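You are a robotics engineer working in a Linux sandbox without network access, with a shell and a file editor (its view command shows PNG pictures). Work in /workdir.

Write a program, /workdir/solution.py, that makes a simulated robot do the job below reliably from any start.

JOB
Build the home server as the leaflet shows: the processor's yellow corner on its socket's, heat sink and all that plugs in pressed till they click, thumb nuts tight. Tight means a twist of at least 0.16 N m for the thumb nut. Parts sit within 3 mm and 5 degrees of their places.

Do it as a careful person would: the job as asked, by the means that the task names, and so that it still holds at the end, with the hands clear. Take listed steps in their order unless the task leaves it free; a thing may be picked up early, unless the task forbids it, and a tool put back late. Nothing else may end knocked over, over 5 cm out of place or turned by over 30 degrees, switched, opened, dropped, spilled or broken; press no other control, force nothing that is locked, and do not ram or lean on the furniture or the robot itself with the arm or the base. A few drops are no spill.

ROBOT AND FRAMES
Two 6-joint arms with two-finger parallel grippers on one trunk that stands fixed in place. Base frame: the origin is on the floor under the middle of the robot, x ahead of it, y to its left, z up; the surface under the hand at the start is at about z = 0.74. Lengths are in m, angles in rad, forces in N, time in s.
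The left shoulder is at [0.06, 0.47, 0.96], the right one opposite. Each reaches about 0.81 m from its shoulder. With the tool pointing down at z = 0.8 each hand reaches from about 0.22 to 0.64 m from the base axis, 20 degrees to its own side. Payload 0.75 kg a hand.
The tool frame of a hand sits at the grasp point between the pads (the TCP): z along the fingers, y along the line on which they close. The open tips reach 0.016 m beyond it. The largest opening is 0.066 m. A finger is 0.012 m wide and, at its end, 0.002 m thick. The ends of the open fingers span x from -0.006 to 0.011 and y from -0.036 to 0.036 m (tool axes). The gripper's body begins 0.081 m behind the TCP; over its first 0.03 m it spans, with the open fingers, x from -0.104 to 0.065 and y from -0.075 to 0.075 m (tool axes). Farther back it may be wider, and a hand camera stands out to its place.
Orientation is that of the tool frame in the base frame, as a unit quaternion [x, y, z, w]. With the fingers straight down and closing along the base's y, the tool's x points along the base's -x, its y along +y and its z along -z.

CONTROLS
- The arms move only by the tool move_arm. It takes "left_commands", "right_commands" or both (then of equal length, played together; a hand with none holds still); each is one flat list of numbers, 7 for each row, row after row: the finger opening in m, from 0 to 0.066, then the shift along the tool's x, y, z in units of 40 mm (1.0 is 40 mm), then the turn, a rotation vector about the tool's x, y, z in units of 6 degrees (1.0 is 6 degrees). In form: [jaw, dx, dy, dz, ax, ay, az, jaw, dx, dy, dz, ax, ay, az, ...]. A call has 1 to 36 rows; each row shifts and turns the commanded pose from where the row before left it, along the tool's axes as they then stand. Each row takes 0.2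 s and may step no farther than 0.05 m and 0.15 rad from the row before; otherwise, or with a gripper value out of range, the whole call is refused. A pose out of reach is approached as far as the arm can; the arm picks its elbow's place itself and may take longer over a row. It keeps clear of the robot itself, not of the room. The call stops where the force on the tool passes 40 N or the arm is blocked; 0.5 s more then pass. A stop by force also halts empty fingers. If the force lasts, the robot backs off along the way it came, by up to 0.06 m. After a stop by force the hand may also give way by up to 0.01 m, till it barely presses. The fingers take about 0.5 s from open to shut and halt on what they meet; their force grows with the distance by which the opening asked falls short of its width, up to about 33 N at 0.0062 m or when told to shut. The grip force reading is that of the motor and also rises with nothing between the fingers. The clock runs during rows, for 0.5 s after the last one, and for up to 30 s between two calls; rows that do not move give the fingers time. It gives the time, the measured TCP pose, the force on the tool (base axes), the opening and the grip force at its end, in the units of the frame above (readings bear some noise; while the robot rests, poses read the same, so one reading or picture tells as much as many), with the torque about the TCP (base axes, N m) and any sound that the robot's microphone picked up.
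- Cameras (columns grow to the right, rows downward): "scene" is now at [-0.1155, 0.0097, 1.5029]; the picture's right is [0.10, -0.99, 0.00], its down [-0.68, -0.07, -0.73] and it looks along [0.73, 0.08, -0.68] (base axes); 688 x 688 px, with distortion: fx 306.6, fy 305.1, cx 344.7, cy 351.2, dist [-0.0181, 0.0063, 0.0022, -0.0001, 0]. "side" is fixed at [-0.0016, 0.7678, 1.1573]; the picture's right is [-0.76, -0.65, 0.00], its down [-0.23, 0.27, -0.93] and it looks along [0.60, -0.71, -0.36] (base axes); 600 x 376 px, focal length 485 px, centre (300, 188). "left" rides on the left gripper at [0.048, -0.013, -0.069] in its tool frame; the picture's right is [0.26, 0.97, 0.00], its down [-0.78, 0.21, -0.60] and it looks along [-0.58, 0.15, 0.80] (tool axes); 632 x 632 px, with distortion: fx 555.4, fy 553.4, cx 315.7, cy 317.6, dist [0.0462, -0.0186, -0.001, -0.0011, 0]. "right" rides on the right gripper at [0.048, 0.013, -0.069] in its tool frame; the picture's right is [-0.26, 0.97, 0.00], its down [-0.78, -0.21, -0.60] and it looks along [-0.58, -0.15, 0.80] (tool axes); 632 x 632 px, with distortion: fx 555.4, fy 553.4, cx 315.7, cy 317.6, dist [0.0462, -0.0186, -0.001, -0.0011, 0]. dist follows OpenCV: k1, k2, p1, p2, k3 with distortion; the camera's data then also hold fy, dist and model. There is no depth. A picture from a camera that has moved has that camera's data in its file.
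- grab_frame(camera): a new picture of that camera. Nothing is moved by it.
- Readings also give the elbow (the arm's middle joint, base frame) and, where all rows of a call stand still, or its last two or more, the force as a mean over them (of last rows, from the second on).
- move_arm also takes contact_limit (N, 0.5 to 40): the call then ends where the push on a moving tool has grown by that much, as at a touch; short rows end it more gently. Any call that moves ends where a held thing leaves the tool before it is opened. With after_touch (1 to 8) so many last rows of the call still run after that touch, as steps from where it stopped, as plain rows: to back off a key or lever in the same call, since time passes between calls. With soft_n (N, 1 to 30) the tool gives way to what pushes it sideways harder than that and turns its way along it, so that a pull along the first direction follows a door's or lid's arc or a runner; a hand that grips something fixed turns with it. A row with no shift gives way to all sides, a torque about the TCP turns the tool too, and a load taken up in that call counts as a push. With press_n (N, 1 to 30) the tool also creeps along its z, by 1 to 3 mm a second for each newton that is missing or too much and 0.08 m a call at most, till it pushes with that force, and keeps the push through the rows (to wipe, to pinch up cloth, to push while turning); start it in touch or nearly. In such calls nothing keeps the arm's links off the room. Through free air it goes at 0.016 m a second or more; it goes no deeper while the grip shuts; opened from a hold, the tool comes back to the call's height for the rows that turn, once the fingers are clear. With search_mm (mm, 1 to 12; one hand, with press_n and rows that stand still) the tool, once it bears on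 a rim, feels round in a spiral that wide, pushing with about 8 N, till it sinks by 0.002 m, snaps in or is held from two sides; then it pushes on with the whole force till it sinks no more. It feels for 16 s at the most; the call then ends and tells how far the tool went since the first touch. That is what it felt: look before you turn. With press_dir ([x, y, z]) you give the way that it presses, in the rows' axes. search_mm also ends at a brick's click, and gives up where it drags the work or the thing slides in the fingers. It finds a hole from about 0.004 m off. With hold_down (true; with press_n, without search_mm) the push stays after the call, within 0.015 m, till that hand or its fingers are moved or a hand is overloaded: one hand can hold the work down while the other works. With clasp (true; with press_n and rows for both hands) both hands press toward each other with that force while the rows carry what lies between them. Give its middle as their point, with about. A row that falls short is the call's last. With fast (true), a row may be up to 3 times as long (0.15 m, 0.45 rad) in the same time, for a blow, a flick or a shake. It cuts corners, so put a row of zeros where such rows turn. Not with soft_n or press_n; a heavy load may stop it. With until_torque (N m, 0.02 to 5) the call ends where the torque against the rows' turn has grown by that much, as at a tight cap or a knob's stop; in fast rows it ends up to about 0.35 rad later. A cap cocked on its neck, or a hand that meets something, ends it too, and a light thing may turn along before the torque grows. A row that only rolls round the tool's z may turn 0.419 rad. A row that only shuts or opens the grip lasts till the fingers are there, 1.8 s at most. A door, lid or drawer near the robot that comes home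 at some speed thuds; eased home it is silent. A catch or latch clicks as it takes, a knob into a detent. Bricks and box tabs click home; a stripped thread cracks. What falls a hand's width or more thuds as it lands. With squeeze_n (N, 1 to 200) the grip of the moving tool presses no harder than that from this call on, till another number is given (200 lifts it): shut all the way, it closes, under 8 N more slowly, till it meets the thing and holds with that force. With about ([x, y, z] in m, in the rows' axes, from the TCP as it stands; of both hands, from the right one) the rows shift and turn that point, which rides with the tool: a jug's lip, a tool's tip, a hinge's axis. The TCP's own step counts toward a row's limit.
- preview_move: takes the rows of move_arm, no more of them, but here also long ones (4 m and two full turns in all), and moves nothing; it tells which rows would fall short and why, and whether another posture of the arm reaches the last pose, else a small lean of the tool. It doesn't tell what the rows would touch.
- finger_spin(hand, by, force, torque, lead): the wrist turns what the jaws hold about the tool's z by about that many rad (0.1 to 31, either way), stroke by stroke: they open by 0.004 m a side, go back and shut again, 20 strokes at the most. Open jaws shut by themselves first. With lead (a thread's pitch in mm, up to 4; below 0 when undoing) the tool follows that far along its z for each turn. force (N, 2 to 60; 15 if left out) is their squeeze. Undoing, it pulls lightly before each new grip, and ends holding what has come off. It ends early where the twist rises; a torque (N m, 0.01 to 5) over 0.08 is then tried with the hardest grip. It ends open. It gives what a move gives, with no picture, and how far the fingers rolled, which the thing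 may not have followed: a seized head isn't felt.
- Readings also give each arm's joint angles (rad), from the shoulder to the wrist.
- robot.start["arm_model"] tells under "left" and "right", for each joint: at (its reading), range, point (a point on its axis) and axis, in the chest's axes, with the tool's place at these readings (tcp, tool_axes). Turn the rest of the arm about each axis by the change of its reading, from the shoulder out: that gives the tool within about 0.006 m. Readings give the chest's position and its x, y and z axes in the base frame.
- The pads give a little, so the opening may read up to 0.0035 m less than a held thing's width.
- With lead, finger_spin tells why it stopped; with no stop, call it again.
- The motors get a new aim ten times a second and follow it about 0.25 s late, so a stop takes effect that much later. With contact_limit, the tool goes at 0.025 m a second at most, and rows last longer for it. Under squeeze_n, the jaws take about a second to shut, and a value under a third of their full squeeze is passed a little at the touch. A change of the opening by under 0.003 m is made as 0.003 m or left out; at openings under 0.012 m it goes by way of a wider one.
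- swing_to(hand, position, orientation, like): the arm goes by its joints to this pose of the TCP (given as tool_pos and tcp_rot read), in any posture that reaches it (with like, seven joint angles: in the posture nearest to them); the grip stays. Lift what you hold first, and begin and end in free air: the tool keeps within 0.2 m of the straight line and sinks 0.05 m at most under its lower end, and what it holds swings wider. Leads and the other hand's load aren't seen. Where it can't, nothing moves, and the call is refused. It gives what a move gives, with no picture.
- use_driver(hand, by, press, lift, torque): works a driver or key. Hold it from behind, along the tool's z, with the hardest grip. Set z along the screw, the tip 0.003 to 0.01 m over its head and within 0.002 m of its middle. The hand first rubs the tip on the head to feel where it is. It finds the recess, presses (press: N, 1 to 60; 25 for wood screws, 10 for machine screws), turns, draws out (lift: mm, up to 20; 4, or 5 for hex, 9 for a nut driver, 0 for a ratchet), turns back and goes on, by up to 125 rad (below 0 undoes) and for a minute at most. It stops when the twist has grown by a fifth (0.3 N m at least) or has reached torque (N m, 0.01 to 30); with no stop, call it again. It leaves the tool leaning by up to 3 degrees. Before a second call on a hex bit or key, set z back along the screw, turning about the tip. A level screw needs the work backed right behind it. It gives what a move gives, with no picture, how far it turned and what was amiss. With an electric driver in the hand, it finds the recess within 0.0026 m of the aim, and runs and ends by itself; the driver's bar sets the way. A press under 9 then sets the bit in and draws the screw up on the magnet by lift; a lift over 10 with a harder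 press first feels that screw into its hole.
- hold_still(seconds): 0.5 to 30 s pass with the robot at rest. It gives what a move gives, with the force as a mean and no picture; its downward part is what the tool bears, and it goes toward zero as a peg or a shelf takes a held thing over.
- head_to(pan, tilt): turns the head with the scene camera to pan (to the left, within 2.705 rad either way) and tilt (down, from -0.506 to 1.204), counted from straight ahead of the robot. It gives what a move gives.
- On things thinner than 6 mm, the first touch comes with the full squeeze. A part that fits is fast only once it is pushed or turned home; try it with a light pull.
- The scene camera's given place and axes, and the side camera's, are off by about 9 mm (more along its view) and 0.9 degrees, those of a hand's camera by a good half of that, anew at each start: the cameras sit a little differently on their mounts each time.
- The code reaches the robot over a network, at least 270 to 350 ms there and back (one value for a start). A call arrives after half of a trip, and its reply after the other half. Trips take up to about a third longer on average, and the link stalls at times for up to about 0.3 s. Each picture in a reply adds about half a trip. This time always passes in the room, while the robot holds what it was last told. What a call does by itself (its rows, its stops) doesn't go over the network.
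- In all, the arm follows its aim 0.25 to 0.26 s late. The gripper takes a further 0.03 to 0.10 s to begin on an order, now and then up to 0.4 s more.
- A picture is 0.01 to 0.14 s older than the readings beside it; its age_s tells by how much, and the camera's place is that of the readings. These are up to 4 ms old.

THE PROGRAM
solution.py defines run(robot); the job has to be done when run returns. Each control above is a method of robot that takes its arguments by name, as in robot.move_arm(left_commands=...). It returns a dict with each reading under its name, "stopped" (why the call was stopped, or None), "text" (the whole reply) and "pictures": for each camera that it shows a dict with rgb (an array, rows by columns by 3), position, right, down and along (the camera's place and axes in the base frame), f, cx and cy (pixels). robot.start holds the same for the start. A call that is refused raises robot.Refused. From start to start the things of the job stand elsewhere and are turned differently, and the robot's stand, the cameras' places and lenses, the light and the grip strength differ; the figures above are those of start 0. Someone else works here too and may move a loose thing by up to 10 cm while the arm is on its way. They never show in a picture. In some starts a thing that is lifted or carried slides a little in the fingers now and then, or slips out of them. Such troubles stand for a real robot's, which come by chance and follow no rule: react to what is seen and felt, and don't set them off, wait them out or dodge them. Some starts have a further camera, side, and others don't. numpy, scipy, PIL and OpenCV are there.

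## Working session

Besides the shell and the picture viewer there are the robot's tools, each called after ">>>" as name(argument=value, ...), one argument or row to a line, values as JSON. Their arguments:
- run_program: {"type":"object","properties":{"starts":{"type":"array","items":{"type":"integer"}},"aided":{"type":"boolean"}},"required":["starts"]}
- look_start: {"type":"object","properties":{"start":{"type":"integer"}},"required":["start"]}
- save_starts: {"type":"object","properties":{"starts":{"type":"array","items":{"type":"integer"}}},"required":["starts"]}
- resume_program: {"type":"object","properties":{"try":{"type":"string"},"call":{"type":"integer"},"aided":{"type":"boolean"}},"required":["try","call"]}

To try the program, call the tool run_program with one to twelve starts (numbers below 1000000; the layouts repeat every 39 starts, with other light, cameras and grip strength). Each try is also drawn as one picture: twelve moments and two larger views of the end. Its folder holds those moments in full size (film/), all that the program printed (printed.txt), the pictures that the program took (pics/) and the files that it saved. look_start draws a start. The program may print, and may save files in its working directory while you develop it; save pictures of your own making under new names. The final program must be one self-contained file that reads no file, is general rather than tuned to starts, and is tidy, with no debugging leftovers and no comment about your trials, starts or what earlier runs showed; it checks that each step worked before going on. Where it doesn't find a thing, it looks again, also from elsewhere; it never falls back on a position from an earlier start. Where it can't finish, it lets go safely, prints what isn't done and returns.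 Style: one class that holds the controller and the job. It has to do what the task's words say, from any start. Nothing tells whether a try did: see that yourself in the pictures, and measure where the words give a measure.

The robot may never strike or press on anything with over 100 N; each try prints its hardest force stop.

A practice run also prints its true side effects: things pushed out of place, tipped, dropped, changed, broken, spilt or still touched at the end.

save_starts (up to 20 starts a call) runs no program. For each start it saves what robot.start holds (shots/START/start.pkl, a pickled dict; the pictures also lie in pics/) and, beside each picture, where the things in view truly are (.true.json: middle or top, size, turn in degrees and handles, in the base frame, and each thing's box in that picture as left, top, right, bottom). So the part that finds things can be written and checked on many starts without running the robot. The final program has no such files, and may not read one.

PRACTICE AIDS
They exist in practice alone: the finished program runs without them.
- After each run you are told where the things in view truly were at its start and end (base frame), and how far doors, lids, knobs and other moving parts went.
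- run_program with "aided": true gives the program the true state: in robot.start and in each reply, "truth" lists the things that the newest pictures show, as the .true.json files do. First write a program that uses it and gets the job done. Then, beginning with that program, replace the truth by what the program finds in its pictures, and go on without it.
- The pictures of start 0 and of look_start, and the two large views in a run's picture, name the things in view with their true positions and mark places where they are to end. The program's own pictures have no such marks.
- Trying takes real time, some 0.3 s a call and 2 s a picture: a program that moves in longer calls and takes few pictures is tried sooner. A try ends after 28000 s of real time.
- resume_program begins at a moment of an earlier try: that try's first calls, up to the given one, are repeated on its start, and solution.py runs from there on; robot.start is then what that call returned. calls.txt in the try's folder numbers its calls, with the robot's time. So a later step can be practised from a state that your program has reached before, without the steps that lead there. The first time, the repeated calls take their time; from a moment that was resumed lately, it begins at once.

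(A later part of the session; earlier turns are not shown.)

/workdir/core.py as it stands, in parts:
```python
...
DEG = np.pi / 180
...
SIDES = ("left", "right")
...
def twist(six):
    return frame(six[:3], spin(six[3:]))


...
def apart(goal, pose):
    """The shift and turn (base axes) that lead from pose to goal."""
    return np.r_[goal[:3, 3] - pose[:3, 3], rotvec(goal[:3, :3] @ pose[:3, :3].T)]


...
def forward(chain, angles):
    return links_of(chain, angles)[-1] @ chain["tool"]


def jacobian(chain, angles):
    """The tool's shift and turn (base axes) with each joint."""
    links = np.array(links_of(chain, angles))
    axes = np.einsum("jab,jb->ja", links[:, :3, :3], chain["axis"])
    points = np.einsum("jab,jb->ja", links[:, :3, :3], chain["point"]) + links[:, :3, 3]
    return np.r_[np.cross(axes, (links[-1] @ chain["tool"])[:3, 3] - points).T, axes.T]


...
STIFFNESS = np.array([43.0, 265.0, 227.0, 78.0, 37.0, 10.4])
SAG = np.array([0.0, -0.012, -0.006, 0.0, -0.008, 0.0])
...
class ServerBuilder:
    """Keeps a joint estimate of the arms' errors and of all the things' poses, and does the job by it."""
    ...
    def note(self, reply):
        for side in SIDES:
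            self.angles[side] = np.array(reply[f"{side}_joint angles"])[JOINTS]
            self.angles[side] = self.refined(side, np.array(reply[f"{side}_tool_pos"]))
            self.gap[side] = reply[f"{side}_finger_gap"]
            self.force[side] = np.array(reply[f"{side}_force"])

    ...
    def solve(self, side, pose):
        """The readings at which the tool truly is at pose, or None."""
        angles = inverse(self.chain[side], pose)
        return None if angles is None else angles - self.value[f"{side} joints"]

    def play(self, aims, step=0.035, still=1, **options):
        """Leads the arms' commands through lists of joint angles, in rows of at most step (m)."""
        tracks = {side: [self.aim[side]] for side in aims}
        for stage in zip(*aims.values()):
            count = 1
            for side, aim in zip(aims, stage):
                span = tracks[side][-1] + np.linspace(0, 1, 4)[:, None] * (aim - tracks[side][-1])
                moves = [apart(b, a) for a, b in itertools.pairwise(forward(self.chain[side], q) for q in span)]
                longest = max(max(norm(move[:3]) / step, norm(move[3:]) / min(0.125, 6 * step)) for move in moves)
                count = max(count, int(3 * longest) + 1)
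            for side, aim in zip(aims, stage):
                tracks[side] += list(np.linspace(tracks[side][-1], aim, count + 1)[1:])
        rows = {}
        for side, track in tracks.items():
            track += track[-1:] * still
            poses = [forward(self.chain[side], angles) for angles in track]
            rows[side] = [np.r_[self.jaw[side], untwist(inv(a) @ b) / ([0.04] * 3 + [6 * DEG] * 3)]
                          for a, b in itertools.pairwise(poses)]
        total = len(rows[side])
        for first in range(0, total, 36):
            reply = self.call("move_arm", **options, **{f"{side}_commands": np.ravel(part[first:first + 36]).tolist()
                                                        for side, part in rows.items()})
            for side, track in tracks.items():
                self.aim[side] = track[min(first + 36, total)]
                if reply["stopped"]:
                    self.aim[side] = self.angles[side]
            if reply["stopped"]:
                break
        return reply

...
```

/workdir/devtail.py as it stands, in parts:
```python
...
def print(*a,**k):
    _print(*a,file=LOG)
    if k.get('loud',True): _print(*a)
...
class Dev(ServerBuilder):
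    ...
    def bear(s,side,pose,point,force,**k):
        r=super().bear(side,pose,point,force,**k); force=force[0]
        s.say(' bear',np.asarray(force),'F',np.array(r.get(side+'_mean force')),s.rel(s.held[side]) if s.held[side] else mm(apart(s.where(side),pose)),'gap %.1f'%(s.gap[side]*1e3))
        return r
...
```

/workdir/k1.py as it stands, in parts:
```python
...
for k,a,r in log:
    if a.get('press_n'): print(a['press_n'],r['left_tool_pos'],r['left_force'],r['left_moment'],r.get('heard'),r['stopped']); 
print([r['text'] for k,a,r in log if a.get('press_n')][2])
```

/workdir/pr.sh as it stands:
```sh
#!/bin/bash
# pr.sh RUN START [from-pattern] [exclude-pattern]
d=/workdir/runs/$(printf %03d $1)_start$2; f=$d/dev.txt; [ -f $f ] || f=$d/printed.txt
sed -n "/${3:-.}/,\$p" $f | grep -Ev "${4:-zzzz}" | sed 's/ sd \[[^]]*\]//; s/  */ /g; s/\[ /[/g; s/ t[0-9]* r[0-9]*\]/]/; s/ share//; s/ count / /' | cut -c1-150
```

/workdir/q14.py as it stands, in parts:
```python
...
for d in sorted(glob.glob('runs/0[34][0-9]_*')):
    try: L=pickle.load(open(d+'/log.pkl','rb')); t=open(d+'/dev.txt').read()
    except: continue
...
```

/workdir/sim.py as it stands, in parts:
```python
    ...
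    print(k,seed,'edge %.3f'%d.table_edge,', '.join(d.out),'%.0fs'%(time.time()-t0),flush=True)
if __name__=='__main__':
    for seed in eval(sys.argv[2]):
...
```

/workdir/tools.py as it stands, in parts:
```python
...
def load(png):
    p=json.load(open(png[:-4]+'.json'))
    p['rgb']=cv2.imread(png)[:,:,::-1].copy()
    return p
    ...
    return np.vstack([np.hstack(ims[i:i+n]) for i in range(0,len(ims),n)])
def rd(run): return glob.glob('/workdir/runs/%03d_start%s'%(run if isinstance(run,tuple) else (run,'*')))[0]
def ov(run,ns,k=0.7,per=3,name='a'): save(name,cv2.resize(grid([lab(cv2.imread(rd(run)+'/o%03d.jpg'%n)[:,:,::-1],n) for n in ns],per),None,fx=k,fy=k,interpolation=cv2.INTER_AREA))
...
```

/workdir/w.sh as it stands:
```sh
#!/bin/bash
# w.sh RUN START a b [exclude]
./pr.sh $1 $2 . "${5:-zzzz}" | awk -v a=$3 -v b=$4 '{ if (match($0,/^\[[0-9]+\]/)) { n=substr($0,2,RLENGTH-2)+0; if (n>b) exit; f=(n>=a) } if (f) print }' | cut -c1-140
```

```bash
cd /workdir && cat > q15.py <<'E'
import pickle,sys,glob,numpy as np,core
from core import *
np.set_printoptions(suppress=True,precision=2,linewidth=200,floatmode='fixed')
def replay(d):
    """per call and side: angles, commanded angles, joint torques as read"""
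    L=pickle.load(open(d+'/log.pkl','rb')); st,n,start=pickle.load(open(sorted(glob.glob(d+'/c*.pkl'))[0],'rb'))
    b=ServerBuilder.__new__(ServerBuilder); b.chain=st['chain']; b.angles={}; b.gap={}; b.force={}
    b.note(start); cmd={s:forward(b.chain[s],b.angles[s]+SAG) for s in SIDES}; out=[]
    cps={int(f.split('/c')[-1][:-4]):f for f in glob.glob(d+'/c*.pkl')}
    for i,(k,a,r) in enumerate(L,1):
        if 'left_force' not in r: out.append(None); continue
        b.note(r); o={}
        for s in SIDES:
            if s+'_commands' in a:
                for row in np.reshape(a[s+'_commands'],(-1,7)): cmd[s]=cmd[s]@twist(row[1:]*([0.04]*3+[6*DEG]*3))
                if r['stopped']: cmd[s]=forward(b.chain[s],b.angles[s])
            q=b.angles[s].copy(); aim=q.copy()
            for _ in range(4): aim+=np.linalg.solve(jacobian(b.chain[s],aim),apart(cmd[s],forward(b.chain[s],aim)))
            F=np.array(r.get(s+'_mean force',r[s+'_force']) if r.get(s+'_mean force') is not None else r[s+'_force'])
            tau=-jacobian(b.chain[s],q).T@np.r_[F,r[s+'_moment']]
            o[s]=dict(q=q,aim=aim,tau=tau,pos=np.array(r[s+'_tool_pos']),moved=s+'_commands' in a,F=F,gap=r[s+'_finger_gap'],args=a,t=r['t'])
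        out.append(o)
    return out,b
if __name__=='__main__':
    d='runs/%03d_start%s'%(int(sys.argv[1]),sys.argv[2]); s=sys.argv[3]; R,b=replay(d); p=None
    for n in range(int(sys.argv[4]),int(sys.argv[5])+1):
        o=R[n-1]
        if o is None: continue
        o=o[s]
        if p: print(n,'dpos',(o['pos']-p['pos'])*1e3,'dq',(o['q']-p['q'])[:3]*1e3,'e',(o['aim']-o['q'])[:3]*1e3,'tau',o['tau'][:3],'e-tau/K',((o['aim']-o['q'])-o['tau']/STIFFNESS)[1:3]*1e3,'q6 %.1f'%o['q'][5])
        p=o
E
python3 q15.py 45 242 right 670 694 | sed 's/  */ /g'; echo;  python3 q15.py 45 245 right 712 728 | sed 's/  */ /g'
```

```text
671 dpos [-1.30 -2.50 -4.30] dq [-0.11 0.22 13.95] e [ 2.77 -10.75 -2.00] tau [-0.04 1.87 2.57] e-tau/K [-17.82 -13.31] q6 -0.2
672 dpos [-1.80 -1.60 -3.40] dq [ 0.17 -17.19 43.53] e [ 2.60 -33.63 -5.47] tau [-0.11 1.36 5.29] e-tau/K [-38.77 -28.76] q6 -0.2
673 dpos [0.50 0.50 0.20] dq [ 0.01 -1.15 1.51] e [ 2.59 -34.33 -6.98] tau [0.02 0.98 4.77] e-tau/K [-38.04 -28.02] q6 -0.2
675 dpos [-0.60 0.50 -1.50] dq [ 0.08 -0.65 6.13] e [ 2.12 -33.52 -6.63] tau [0.04 1.27 5.11] e-tau/K [-38.31 -29.14] q6 -0.2
676 dpos [0.40 0.40 0.30] dq [-0.00 -1.02 0.93] e [ 2.13 -32.51 -7.56] tau [-0.23 0.63 4.23] e-tau/K [-34.87 -26.18] q6 -0.2
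677 dpos [ 0.60 0.80 -3.50] dq [ 0.20 -4.09 19.49] e [ 1.92 -28.41 -0.58] tau [-0.34 2.40 5.49] e-tau/K [-37.45 -24.75] q6 -0.2
678 dpos [-0.90 -1.10 -0.20] dq [-0.23 -0.67 1.84] e [ 2.36 -23.34 2.53] tau [0.07 0.41 1.89] e-tau/K [-24.88 -5.81] q6 -0.2
679 dpos [ 0.20 0.20 -3.50] dq [ 0.60 -2.61 16.70] e [ 1.52 -21.43 -12.24] tau [-0.29 2.15 4.79] e-tau/K [-29.53 -33.36] q6 -0.2
680 dpos [-0.40 -0.30 0.10] dq [ 0.70 -11.29 20.91] e [ 1.42 -14.85 -17.81] tau [ 0.28 -1.24 -0.52] e-tau/K [-10.18 -15.53] q6 -0.2
681 dpos [0.00 0.00 0.10] dq [ 0.00 -0.17 -0.02] e [ 2.13 -20.91 -14.39] tau [ 0.56 -2.57 -3.28] e-tau/K [-11.23 0.05] q6 -0.2
682 dpos [0.40 1.70 0.20] dq [ 0.20 -0.33 0.03] e [ 1.92 -20.58 -14.42] tau [0.08 0.05 1.56] e-tau/K [-20.78 -21.28] q6 -0.2
683 dpos [ 0.20 -1.10 0.00] dq [-0.32 -1.04 1.98] e [ 2.15 -20.52 -14.56] tau [0.10 0.62 2.66] e-tau/K [-22.84 -26.29] q6 -2.8
684 dpos [-0.80 0.20 -2.80] dq [-0.13 5.27 -0.67] e [ 2.16 -7.19 -12.08] tau [ 0.22 -1.57 -3.99] e-tau/K [-1.27 5.51] q6 -2.8
685 dpos [ 0.80 0.90 -0.20] dq [0.10 0.22 0.42] e [ 2.06 -3.68 -12.53] tau [-0.01 0.63 -0.47] e-tau/K [ -6.07 -10.46] q6 -2.8
686 dpos [-0.90 -1.00 -2.50] dq [ -0.06 22.85 -34.79] e [ 2.12 2.71 -34.54] tau [ 0.14 -2.36 -5.29] e-tau/K [ 11.61 -11.21] q6 -2.8
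687 dpos [-0.20 -0.10 0.10] dq [ 0.11 -0.19 0.01] e [ 2.00 -6.41 -26.34] tau [-0.07 -1.35 -2.82] e-tau/K [ -1.32 -13.91] q6 -2.8
688 dpos [0.30 1.20 4.10] dq [ 1.33 2.72 -18.83] e [ 0.55 -9.01 -7.75] tau [-0.22 -0.74 -2.27] e-tau/K [-6.22 2.24] q6 2.8
689 dpos [-1.70 -1.40 -2.70] dq [0.87 1.02 7.13] e [ -0.20 -10.15 -14.63] tau [ 0.11 -2.68 -4.87] e-tau/K [-0.03 6.83] q6 -2.8
690 dpos [2.70 0.90 2.30] dq [-0.43 -0.29 -6.95] e [ 2.54 -8.49 -20.62] tau [ 0.19 -2.35 -4.33] e-tau/K [ 0.40 -1.53] q6 -2.8
691 dpos [-0.90 -2.00 -6.10] dq [ 0.02 12.60 -3.17] e [ 2.52 -4.50 -17.60] tau [ 0.43 -2.16 -4.80] e-tau/K [3.65 3.55] q6 -2.8
692 dpos [0.70 1.90 3.40] dq [ 0.71 -7.13 1.97] e [ 1.81 -26.21 -19.30] tau [0.11 0.39 3.36] e-tau/K [-27.66 -34.09] q6 -2.8
693 dpos [-0.90 -1.30 -1.60] dq [-0.45 -0.56 6.40] e [ 2.26 -12.46 -24.50] tau [-0.09 -0.38 0.22] e-tau/K [-11.04 -25.48] q6 -2.8
694 dpos [0.00 1.00 0.90] dq [ 2.07 6.50 -15.17] e [ 0.07 -18.83 -9.58] tau [0.22 1.35 1.68] e-tau/K [-23.92 -16.99] q6 2.8

713 dpos [-2.40 -0.80 -5.40] dq [-0.37 5.12 8.86] e [-1.04 6.18 8.18] tau [0.22 1.29 0.57] e-tau/K [1.31 5.66] q6 -0.3
714 dpos [0.90 1.20 2.00] dq [ 0.20 -7.84 7.54] e [ -1.24 -16.11 0.64] tau [0.03 0.49 4.08] e-tau/K [-17.94 -17.33] q6 -0.3
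716 dpos [ 1.80 0.80 -1.90] dq [-0.59 -0.48 7.21] e [ 0.24 -17.04 7.30] tau [-0.24 1.04 4.43] e-tau/K [-20.95 -12.19] q6 -0.3
717 dpos [-2.10 -1.40 -2.00] dq [ 0.18 -1.17 8.87] e [ 0.06 -15.85 3.80] tau [-0.20 -0.13 2.27] e-tau/K [-15.37 -6.22] q6 -0.3
718 dpos [ 0.70 -0.10 -1.00] dq [ 0.10 -1.30 5.70] e [ -0.04 -14.56 -1.90] tau [-0.01 -0.32 2.07] e-tau/K [-13.35 -11.02] q6 -0.3
719 dpos [ 1.70 1.60 -0.10] dq [ 0.16 0.34 -0.27] e [ -0.21 -14.90 17.20] tau [0.18 0.93 2.86] e-tau/K [-18.39 4.62] q6 -0.3
720 dpos [-1.20 -1.20 -2.10] dq [-0.20 -1.19 9.23] e [ 0.16 -5.10 0.74] tau [0.28 1.14 3.44] e-tau/K [ -9.40 -14.39] q6 -0.3
721 dpos [-0.10 -0.70 -2.30] dq [-0.99 -0.53 8.69] e [ 0.95 -5.79 1.29] tau [ 0.10 -1.21 -1.19] e-tau/K [-1.23 6.54] q6 -0.3
722 dpos [-0.10 -0.10 -0.50] dq [-0.97 -3.77 8.60] e [ 0.93 -4.62 0.06] tau [-0.03 -0.56 0.16] e-tau/K [-2.49 -0.65] q6 -0.3
723 dpos [1.80 1.70 4.40] dq [ 0.18 0.01 -14.73] e [ 3.24 -2.61 0.19] tau [ 0.34 -1.29 -2.60] e-tau/K [ 2.26 11.65] q6 -0.3
724 dpos [-0.20 0.30 -0.50] dq [0.58 0.44 0.87] e [ 2.66 -3.05 -0.67] tau [ 0.02 -0.10 0.06] e-tau/K [-2.66 -0.92] q6 -0.3
725 dpos [1.80 0.80 0.40] dq [-0.06 -0.43 -0.42] e [ 2.62 -3.70 1.75] tau [-0.02 1.36 2.66] e-tau/K [-8.83 -9.97] q6 -2.8
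726 dpos [ -3.60 -1.20 -10.20] dq [ 0.08 23.17 -8.37] e [ 3.24 6.41 -4.33] tau [ 0.16 -1.98 -4.78] e-tau/K [13.86 16.73] q6 -2.8
727 dpos [-0.30 0.30 0.20] dq [-0.28 -0.37 0.04] e [ 3.51 9.59 -4.39] tau [ 0.22 -0.23 -2.06] e-tau/K [10.48 4.68] q6 -2.8
728 dpos [-2.60 -1.10 -5.00] dq [ 1.66 -10.65 36.47] e [ 1.85 -20.46 9.29] tau [0.26 1.04 4.76] e-tau/K [-24.38 -11.68] q6 -2.8
```

```bash
cd /workdir && ./w.sh 45 245 404 424 "haul| pic " | head -30; echo; ./w.sh 45 237 655 690 "haul" | head -50
```

```text
[406] settle 4 [0.6 -0.4 -2.0 0.2 0.1 0.3] -> [0.3 0.4 1.7 0.1 -0.1 0.3]
[407] bear [0. 0. 0.] F [-8. 9.7 -0. ] [0.5 1.2 29.0 0.1 -0.1 0.5] gap 6.1
[408] bear [-0. -0. -4.] F [-10.1 11.9 0.1] [-0.4 -0.1 27.5 -0.2 0.2 0.6] gap 6.1
[409] bear [2. 0. -4.] F [-13.3 16.4 -1.4] [0.6 -0.2 23.4 -0.6 0.5 0.6] gap 6.1
[410] bear [-0. -0. -3.] F [14.9 -18. -1.3] [-1.0 -1.3 7.7 -0.3 0.2 0.5] gap 6.1
[411] bear [-0. -0. -10.] F [3.5 -5. -1.1] [-2.5 -1.6 1.9 -0.3 0.4 0.4] gap 6.1
[412] bear [-0. -0. -18.] F [8.7 -9.3 8.5] [-1.8 -1.1 1.4 -0.0 -0.0 0.4] gap 6.1
[413] bear [-0. -0. -25.] F [14. -17. 15.3] [-1.5 -0.9 1.3 0.2 -0.3 0.3] gap 6.1
[414] bear [3. 0. -25.] F [8.8 -10.2 12.1] [-0.7 -0.6 1.3 0.6 -0.8 0.2] gap 6.1
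 !heard 415 snap
[415] bear [-0. -0. -31.] F [-8.5 10.1 24.1] [-0.8 -0.5 0.0 0.1 -0.1 0.4] gap 6.1
[416] bear [-0. -0. -28.] F [-7.2 8.8 24.1] [-1.0 -0.7 -0.0 -0.1 0.1 0.5] gap 6.1
 !heard 417 pop
 !heard 418 snap
[420] SITS blue drive True [-0.2 -0.4 0.3 -0.2 0.1 0.0]
[420] MARK install yellow drive
[420] GRIP left yellow drive merit 1.69 [0.0 3.0 99.0] tilt 0
[420] GRIP left yellow drive merit 0.90 [0.0 3.0 99.0] tilt 0
[423] settle 1 [7.1 -1.8 -25.7 -0.5 -0.6 -0.7] -> [1.5 -0.7 1.0 -0.5 -0.7 -0.3]

[656] settle 2 [0.9 0.4 -3.8 -0.0 0.1 -0.1] -> [0.3 0.4 1.0 -0.2 0.5 0.1]
[657] bear [0. 0. 0.] F [14.6 18.6 -1.5] [0.7 -0.3 13.0 -0.8 -0.9 -0.1] gap 13.5
[658] bear [-0. -0. -4.] F [-11.2 -15.1 -3.2] [-0.5 0.7 2.5 -0.0 0.6 0.1] gap 13.5
[659] bear [-0. -0. -3.] F [-11.2 -14.2 1.8] [-0.5 0.6 -0.0 0.1 0.7 0.1] gap 13.5
[660] bear [2. 0. -3.] F [6.7 6.5 7.6] [1.6 0.0 -1.2 -0.1 0.4 0.2] gap 13.5
[664] pic 138 left chassis 0.43 217 move [-0.6 -0.4 -0.4 -0.1 0.1 0.0]
[664] pic 138 left clear cover 0.75 360 move [1.4 1.0 0.4 -0.2 0.1 -0.1]
[664] SITS clear cover True [1.3 0.9 0.4 -0.2 0.1 -0.1]
[664] MARK install far right thumb nut
[664] GRIP left far right thumb nut merit 0.94 [0.0 0.0 19.0] tilt 0
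[665] GRIP left far right thumb nut merit 0.94 [0.0 0.0 19.0] tilt 0
[667] pic 139 left parts tray 0.68 154 move [0.5 -2.3 0.1 0.0 -0.0 -0.1]
[667] pic 139 left far right thumb nut 0.62 58 move [0.0 -0.1 -0.0 -0.0 0.0 0.0]
[668] settle 1 [-1.5 -0.8 -28.6 0.0 0.2 0.3] -> [-0.0 -0.4 -0.2 0.2 -0.1 -0.1]
[674] settle 5 [1.9 1.7 -3.2 0.2 0.1 0.5] -> [-0.8 0.1 -1.0 0.6 0.8 -0.1]
Trouble: the fingers missed the far right thumb nut
[676] REGROUP far right thumb nut
[676] MARK regroup
[682] pic 140 scene chassis 0.42 289 move [1.1 -0.6 0.9 -0.0 -0.0 -0.1]
[684] pic 141 left chassis 0.45 248 move [0.8 0.2 0.2 -0.0 -0.0 -0.1]
[684] pic 141 left chassis 0.45 248 move [0.8 0.2 0.2 -0.0 -0.0 -0.1]
[684] pic 141 left chassis 0.45 247 move [0.0 -0.0 0.0 -0.0 0.0 -0.0]
[684] pic 141 left chassis 0.45 245 move [1.9 -20.9 0.0 -0.0 0.0 5.1]
[684] pic 141 left chassis 0.07 28 move [-3.8 -10.1 -0.3 -0.0 -0.0 1.3]
[684] pic 141 left chassis 0.08 34 move [-5.0 0.7 0.8 -0.0 0.0 1.1]
[684] HUNT 141 chassis False 
[686] pic 142 left parts tray 0.60 202 move [-0.8 0.4 -0.1 -0.0 0.0 0.0]
[686] pic 142 left far right thumb nut 0.01 1 move [0.0 0.0 0.0 0.0 0.0 0.0]
[686] pic 142 left far right thumb nut 0.13 12 move [-9.4 -20.7 0.0 0.0 -0.0 -0.0]
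[686] pic 142 left far right thumb nut 0.77 82 move [-0.6 -0.6 -1.1 -0.1 -0.1 0.0]
[686] HUNT 142 far right thumb nut True [28.3 25.7 -1.2 -0.1 0.1 0.0]
[686] MARK install far right thumb nut
[686] GRIP left far right thumb nut merit 0.41 [0.1 0.0 20.3] tilt 16
[686] GRIP left far right thumb nut merit 0.41 [0.1 0.0 20.3] tilt 16
[688] pic 143 left parts tray 0.75 111 move [0.3 -1.1 -0.2 -0.0 0.0 0.1]
[688] pic 143 left far right thumb nut 0.82 79 move [-0.1 -0.5 1.1 0.0 0.1 -0.5]
[690] settle 2 [3.5 -7.4 -23.7 -0.1 -0.3 -0.6] -> [-0.0 -1.6 1.7 0.7 0.8 -0.0]
```

```bash
cd /workdir && for a in "234 736 756" "250 927 960" "242 707 724" "245 740 757" "239 419 434"; do set -- $a; echo == $1; ./w.sh 45 $1 $2 $3 "haul|settle|MARK|REGR" | grep -v "chassis 0\." | awk '{print $1,$2,$3,$4,$5,$6,$7,$8,$9,$10}' | uniq -w 14 | head -16; done
```

```text
== 234
[745] HUNT 159 chassis False     
[747] HUNT 160 chassis False     
[749] HUNT 161 chassis False     
[751] pic 162 left parts tray 0.66 203 move [-0.1
[751] HUNT 162 far right thumb nut False  
[753] pic 163 left parts tray 0.71 349 move [-0.2
[753] HUNT 163 far right thumb nut False  
[755] pic 164 left parts tray 0.77 127 move [-0.2
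[755] HUNT 164 far right thumb nut False  
Trouble: the far right thumb nut is not to be
== 250
[935] HUNT 190 chassis False     
[937] pic 191 left parts tray 0.66 166 move [0.4
[937] GRIP left near right thumb nut merit 0.83 [0.1
[939] pic 192 left parts tray 0.72 18 move [-0.8
!call 945 move_arm stopped in row 7 (left hand): the
Trouble: the left hand was stopped on its way 
[953] HUNT 194 chassis False     
[955] pic 195 left parts tray 0.66 166 move [1.2
[955] HUNT 195 near right thumb nut False  
[957] pic 196 left parts tray 0.66 303 move [0.2
[957] HUNT 196 near right thumb nut False  
[959] pic 197 left parts tray 0.62 66 move [-0.1
[959] HUNT 197 near right thumb nut False  
Trouble: the near right thumb nut is not to be
== 242
[707] roll jaw 0 to 0.00 q6 -0.009 Mz 0.20
Trouble: the far right thumb nut is not on its
[716] HUNT 141 chassis False     
[719] pic 142 right far right thumb nut 0.06 7
[719] HUNT 142 far right thumb nut False  
[721] pic 143 right far right thumb nut 0.15 16
[721] HUNT 143 far right thumb nut False  
[723] pic 144 right far right thumb nut 0.10 11
[723] HUNT 144 far right thumb nut False  
Trouble: the far right thumb nut is not to be
== 245
[740] roll jaw 0 to 0.00 q6 -0.012 Mz 0.16
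Trouble: the far right thumb nut is not on its
[749] HUNT 141 chassis False     
[752] pic 142 right far right thumb nut 0.09 9
[752] HUNT 142 far right thumb nut False  
[754] pic 143 right far right thumb nut 0.13 13
[754] HUNT 143 far right thumb nut False  
[756] pic 144 right far right thumb nut 0.13 14
[756] HUNT 144 far right thumb nut False  
Trouble: the far right thumb nut is not to be
== 239
[429] pic 97 left parts tray 0.64 21 move [0.8
[429] HUNT 97 red drive False    
[431] pic 98 left parts tray 0.75 122 move [0.0
[431] HUNT 98 red drive False    
[433] pic 99 left parts tray 0.00 0 move [0.0
[433] HUNT 99 parts tray False    
[433] pic 99 left red drive 0.20 35 move [0.9
[433] HUNT 99 red drive False    
Trouble: the red drive is not to be found 
```

```bash
cd /workdir && wc -l src/*.py && cat src/10_geom.py src/20_arm.py
```

```text
   108 src/10_geom.py
    73 src/20_arm.py
   258 src/30_models.py
   305 src/40_vision.py
   503 src/50_class.py
   250 src/55_stage.py
   316 src/60_parts.py
   215 src/70_job.py
  2028 total
"""Builds the home server: finds the parts by matching edge models to the pictures, and fits them one by one."""
import itertools

import cv2
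import numpy as np
from scipy.spatial.transform import Rotation

MM = 0.001
DEG = np.pi / 180
UNITS = np.array([MM] * 3 + [DEG] * 3)
UP = np.array([0.0, 0.0, 1.0])
DOWN = np.diag([-1.0, 1.0, -1.0])
TABLE_Z = 0.74
SIDES = ("left", "right")


# ---------------------------------------------------------------- poses

def spin(vector):
    return cv2.Rodrigues(np.asarray(vector, float))[0]


def rot(axis, angle):
    return spin(np.eye(3)["xyz".index(axis)] * angle)


def rotvec(matrix):
    return Rotation.from_matrix(matrix).as_rotvec()


def frame(place=(0, 0, 0), axes=None):
    pose = np.eye(4)
    pose[:3, 3] = place
    if axes is not None:
        pose[:3, :3] = axes
    return pose


def twist(six):
    return frame(six[:3], spin(six[3:]))


def untwist(pose):
    return np.r_[pose[:3, 3], rotvec(pose[:3, :3])]


def inv(pose):
    return frame(-pose[:3, :3].T @ pose[:3, 3], pose[:3, :3].T)


def adjoint(pose):
    """Takes a small twist from the frame that pose describes to the frame that pose is given in."""
    axes = pose[:3, :3]
    return np.block([[axes, np.cross(pose[:3, 3], axes.T).T], [np.zeros((3, 3)), axes]])


def carry(pose, points):
    return np.asarray(points, float) @ pose[:3, :3].T + pose[:3, 3]


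def shifted(pose, by):
    return frame(pose[:3, 3] + by, pose[:3, :3])


def raised(pose, by):
    return shifted(pose, UP * by)


def apart(goal, pose):
    """The shift and turn (base axes) that lead from pose to goal."""
    return np.r_[goal[:3, 3] - pose[:3, 3], rotvec(goal[:3, :3] @ pose[:3, :3].T)]


def between(start, end, share):
    step = apart(end, start) * share
    return frame(start[:3, 3] + step[:3], spin(step[3:]) @ start[:3, :3])


def yaw_of(pose):
    return np.arctan2(pose[1, 0], pose[0, 0])


def lying(x, y, yaw, z=TABLE_Z):
    return frame((x, y, z), rot("z", yaw))


def spot(place):
    """An unturned pose from a place in mm."""
    return frame(np.array(place) * MM)


def wrap(angle, period=2 * np.pi):
    return (angle + period / 2) % period - period / 2


def norm(vector):
    return float(np.linalg.norm(vector))


def other(side):
    return SIDES[1 - SIDES.index(side)]


def spread_of(sigmas):
    """The covariance of a twist from its six standard errors in mm and degrees."""
    return np.diag((np.array(sigmas, float) * UNITS) ** 2)


# ---------------------------------------------------------------- the arms' geometry

JOINTS = [0, 1, 3, 4, 5, 6]
STRAIGHTEST_ELBOW = 0.48
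FLATTEST_WRIST = 0.3


def links_of(chain, angles):
    """The pose of the link after each joint, counted from where it is at the angles "at"."""
    link, links = np.eye(4), []
    for point, axis, angle in zip(chain["point"], chain["axis"], angles - chain["at"]):
        turn = spin(axis * angle)
        link = link @ frame(point - turn @ point, turn)
        links.append(link)
    return links


def chain_of(model, chest):
    """An arm's six axes and its tool in the base frame, with the wrist's three joints at zero."""
    axes = np.array(model["axis"])[JOINTS]
    chain = {"at": np.array(model["at"])[JOINTS], "point": np.array(model["point"])[JOINTS] + chest,
             "axis": axes / np.linalg.norm(axes, axis=1)[:, None]}
    tool = frame(np.array(model["tcp"]) + chest, Rotation.from_matrix(np.array(model["tool_axes"]).T).as_matrix())
    at = np.r_[chain["at"][:3], 0, 0, 0]
    links = links_of(chain, at)
    limits = np.array(model["range"])[JOINTS] + [0.07, -0.07]
    limits[2, 0], limits[3], limits[4, 0] = STRAIGHTEST_ELBOW, (-2.0, 2.0), FLATTEST_WRIST
    return {"at": at, "limits": limits, "tool": links[-1] @ tool,
            "point": np.array([carry(link, point) for link, point in zip(links, chain["point"])]),
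            "axis": np.array([link[:3, :3] @ axis for link, axis in zip(links, chain["axis"])])}


def forward(chain, angles):
    return links_of(chain, angles)[-1] @ chain["tool"]


def jacobian(chain, angles):
    """The tool's shift and turn (base axes) with each joint."""
    links = np.array(links_of(chain, angles))
    axes = np.einsum("jab,jb->ja", links[:, :3, :3], chain["axis"])
    points = np.einsum("jab,jb->ja", links[:, :3, :3], chain["point"]) + links[:, :3, 3]
    return np.r_[np.cross(axes, (links[-1] @ chain["tool"])[:3, 3] - points).T, axes.T]


def inverse(chain, goal):
    """The joint angles (elbow up, wrist bent down) that put the tool at goal, or None if it is out of reach."""
    shoulder, elbow, wrist = chain["point"][[1, 2, 4]]
    ahead = np.cross(chain["axis"][1], UP)
    upper, lower = (complex(link @ ahead, link[2]) for link in (elbow - shoulder, wrist - elbow))
    aim = carry(goal @ inv(chain["tool"]), wrist) - shoulder
    span = complex(np.hypot(aim[0], aim[1]), aim[2])
    bend = (abs(upper) ** 2 + abs(span) ** 2 - abs(lower) ** 2) / (2 * abs(upper) * abs(span))
    if abs(bend) >= 1:
        return None
    new_upper = span / abs(span) * abs(upper) * np.exp(1j * np.arccos(bend))
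    swing = wrap(np.arctan2(aim[1], aim[0]) - np.arctan2(ahead[1], ahead[0]))
    lean, dip = np.angle(upper / new_upper), np.angle(lower / (span - new_upper))
    roll, pitch = chain["axis"][3], chain["axis"][4]
    basis = np.c_[roll, pitch, np.cross(roll, pitch)]
    forearm = rot("z", swing) @ spin(chain["axis"][1] * dip)
    rest = basis.T @ forearm.T @ goal[:3, :3] @ chain["tool"][:3, :3].T @ basis
    angles = chain["at"] + [swing * chain["axis"][0, 2], lean, dip - lean, np.arctan2(rest[1, 0], -rest[2, 0]),
                            np.arccos(np.clip(rest[0, 0], -1, 1)), np.arctan2(rest[0, 1], rest[0, 2])]
    inside = (angles > chain["limits"][:, 0]).all() and (angles < chain["limits"][:, 1]).all()
    return angles if inside else None


def ease_of(chain, angles):
    """From 0 for a posture at a joint's limit to 1 for one that is well inside them all."""
    room = np.minimum(angles - chain["limits"][:, 0], chain["limits"][:, 1] - angles)
    return float(np.clip(room / [0.2, 0.2, 0.45, 0.8, 0.35, 0.2], 0, 1).min())
```

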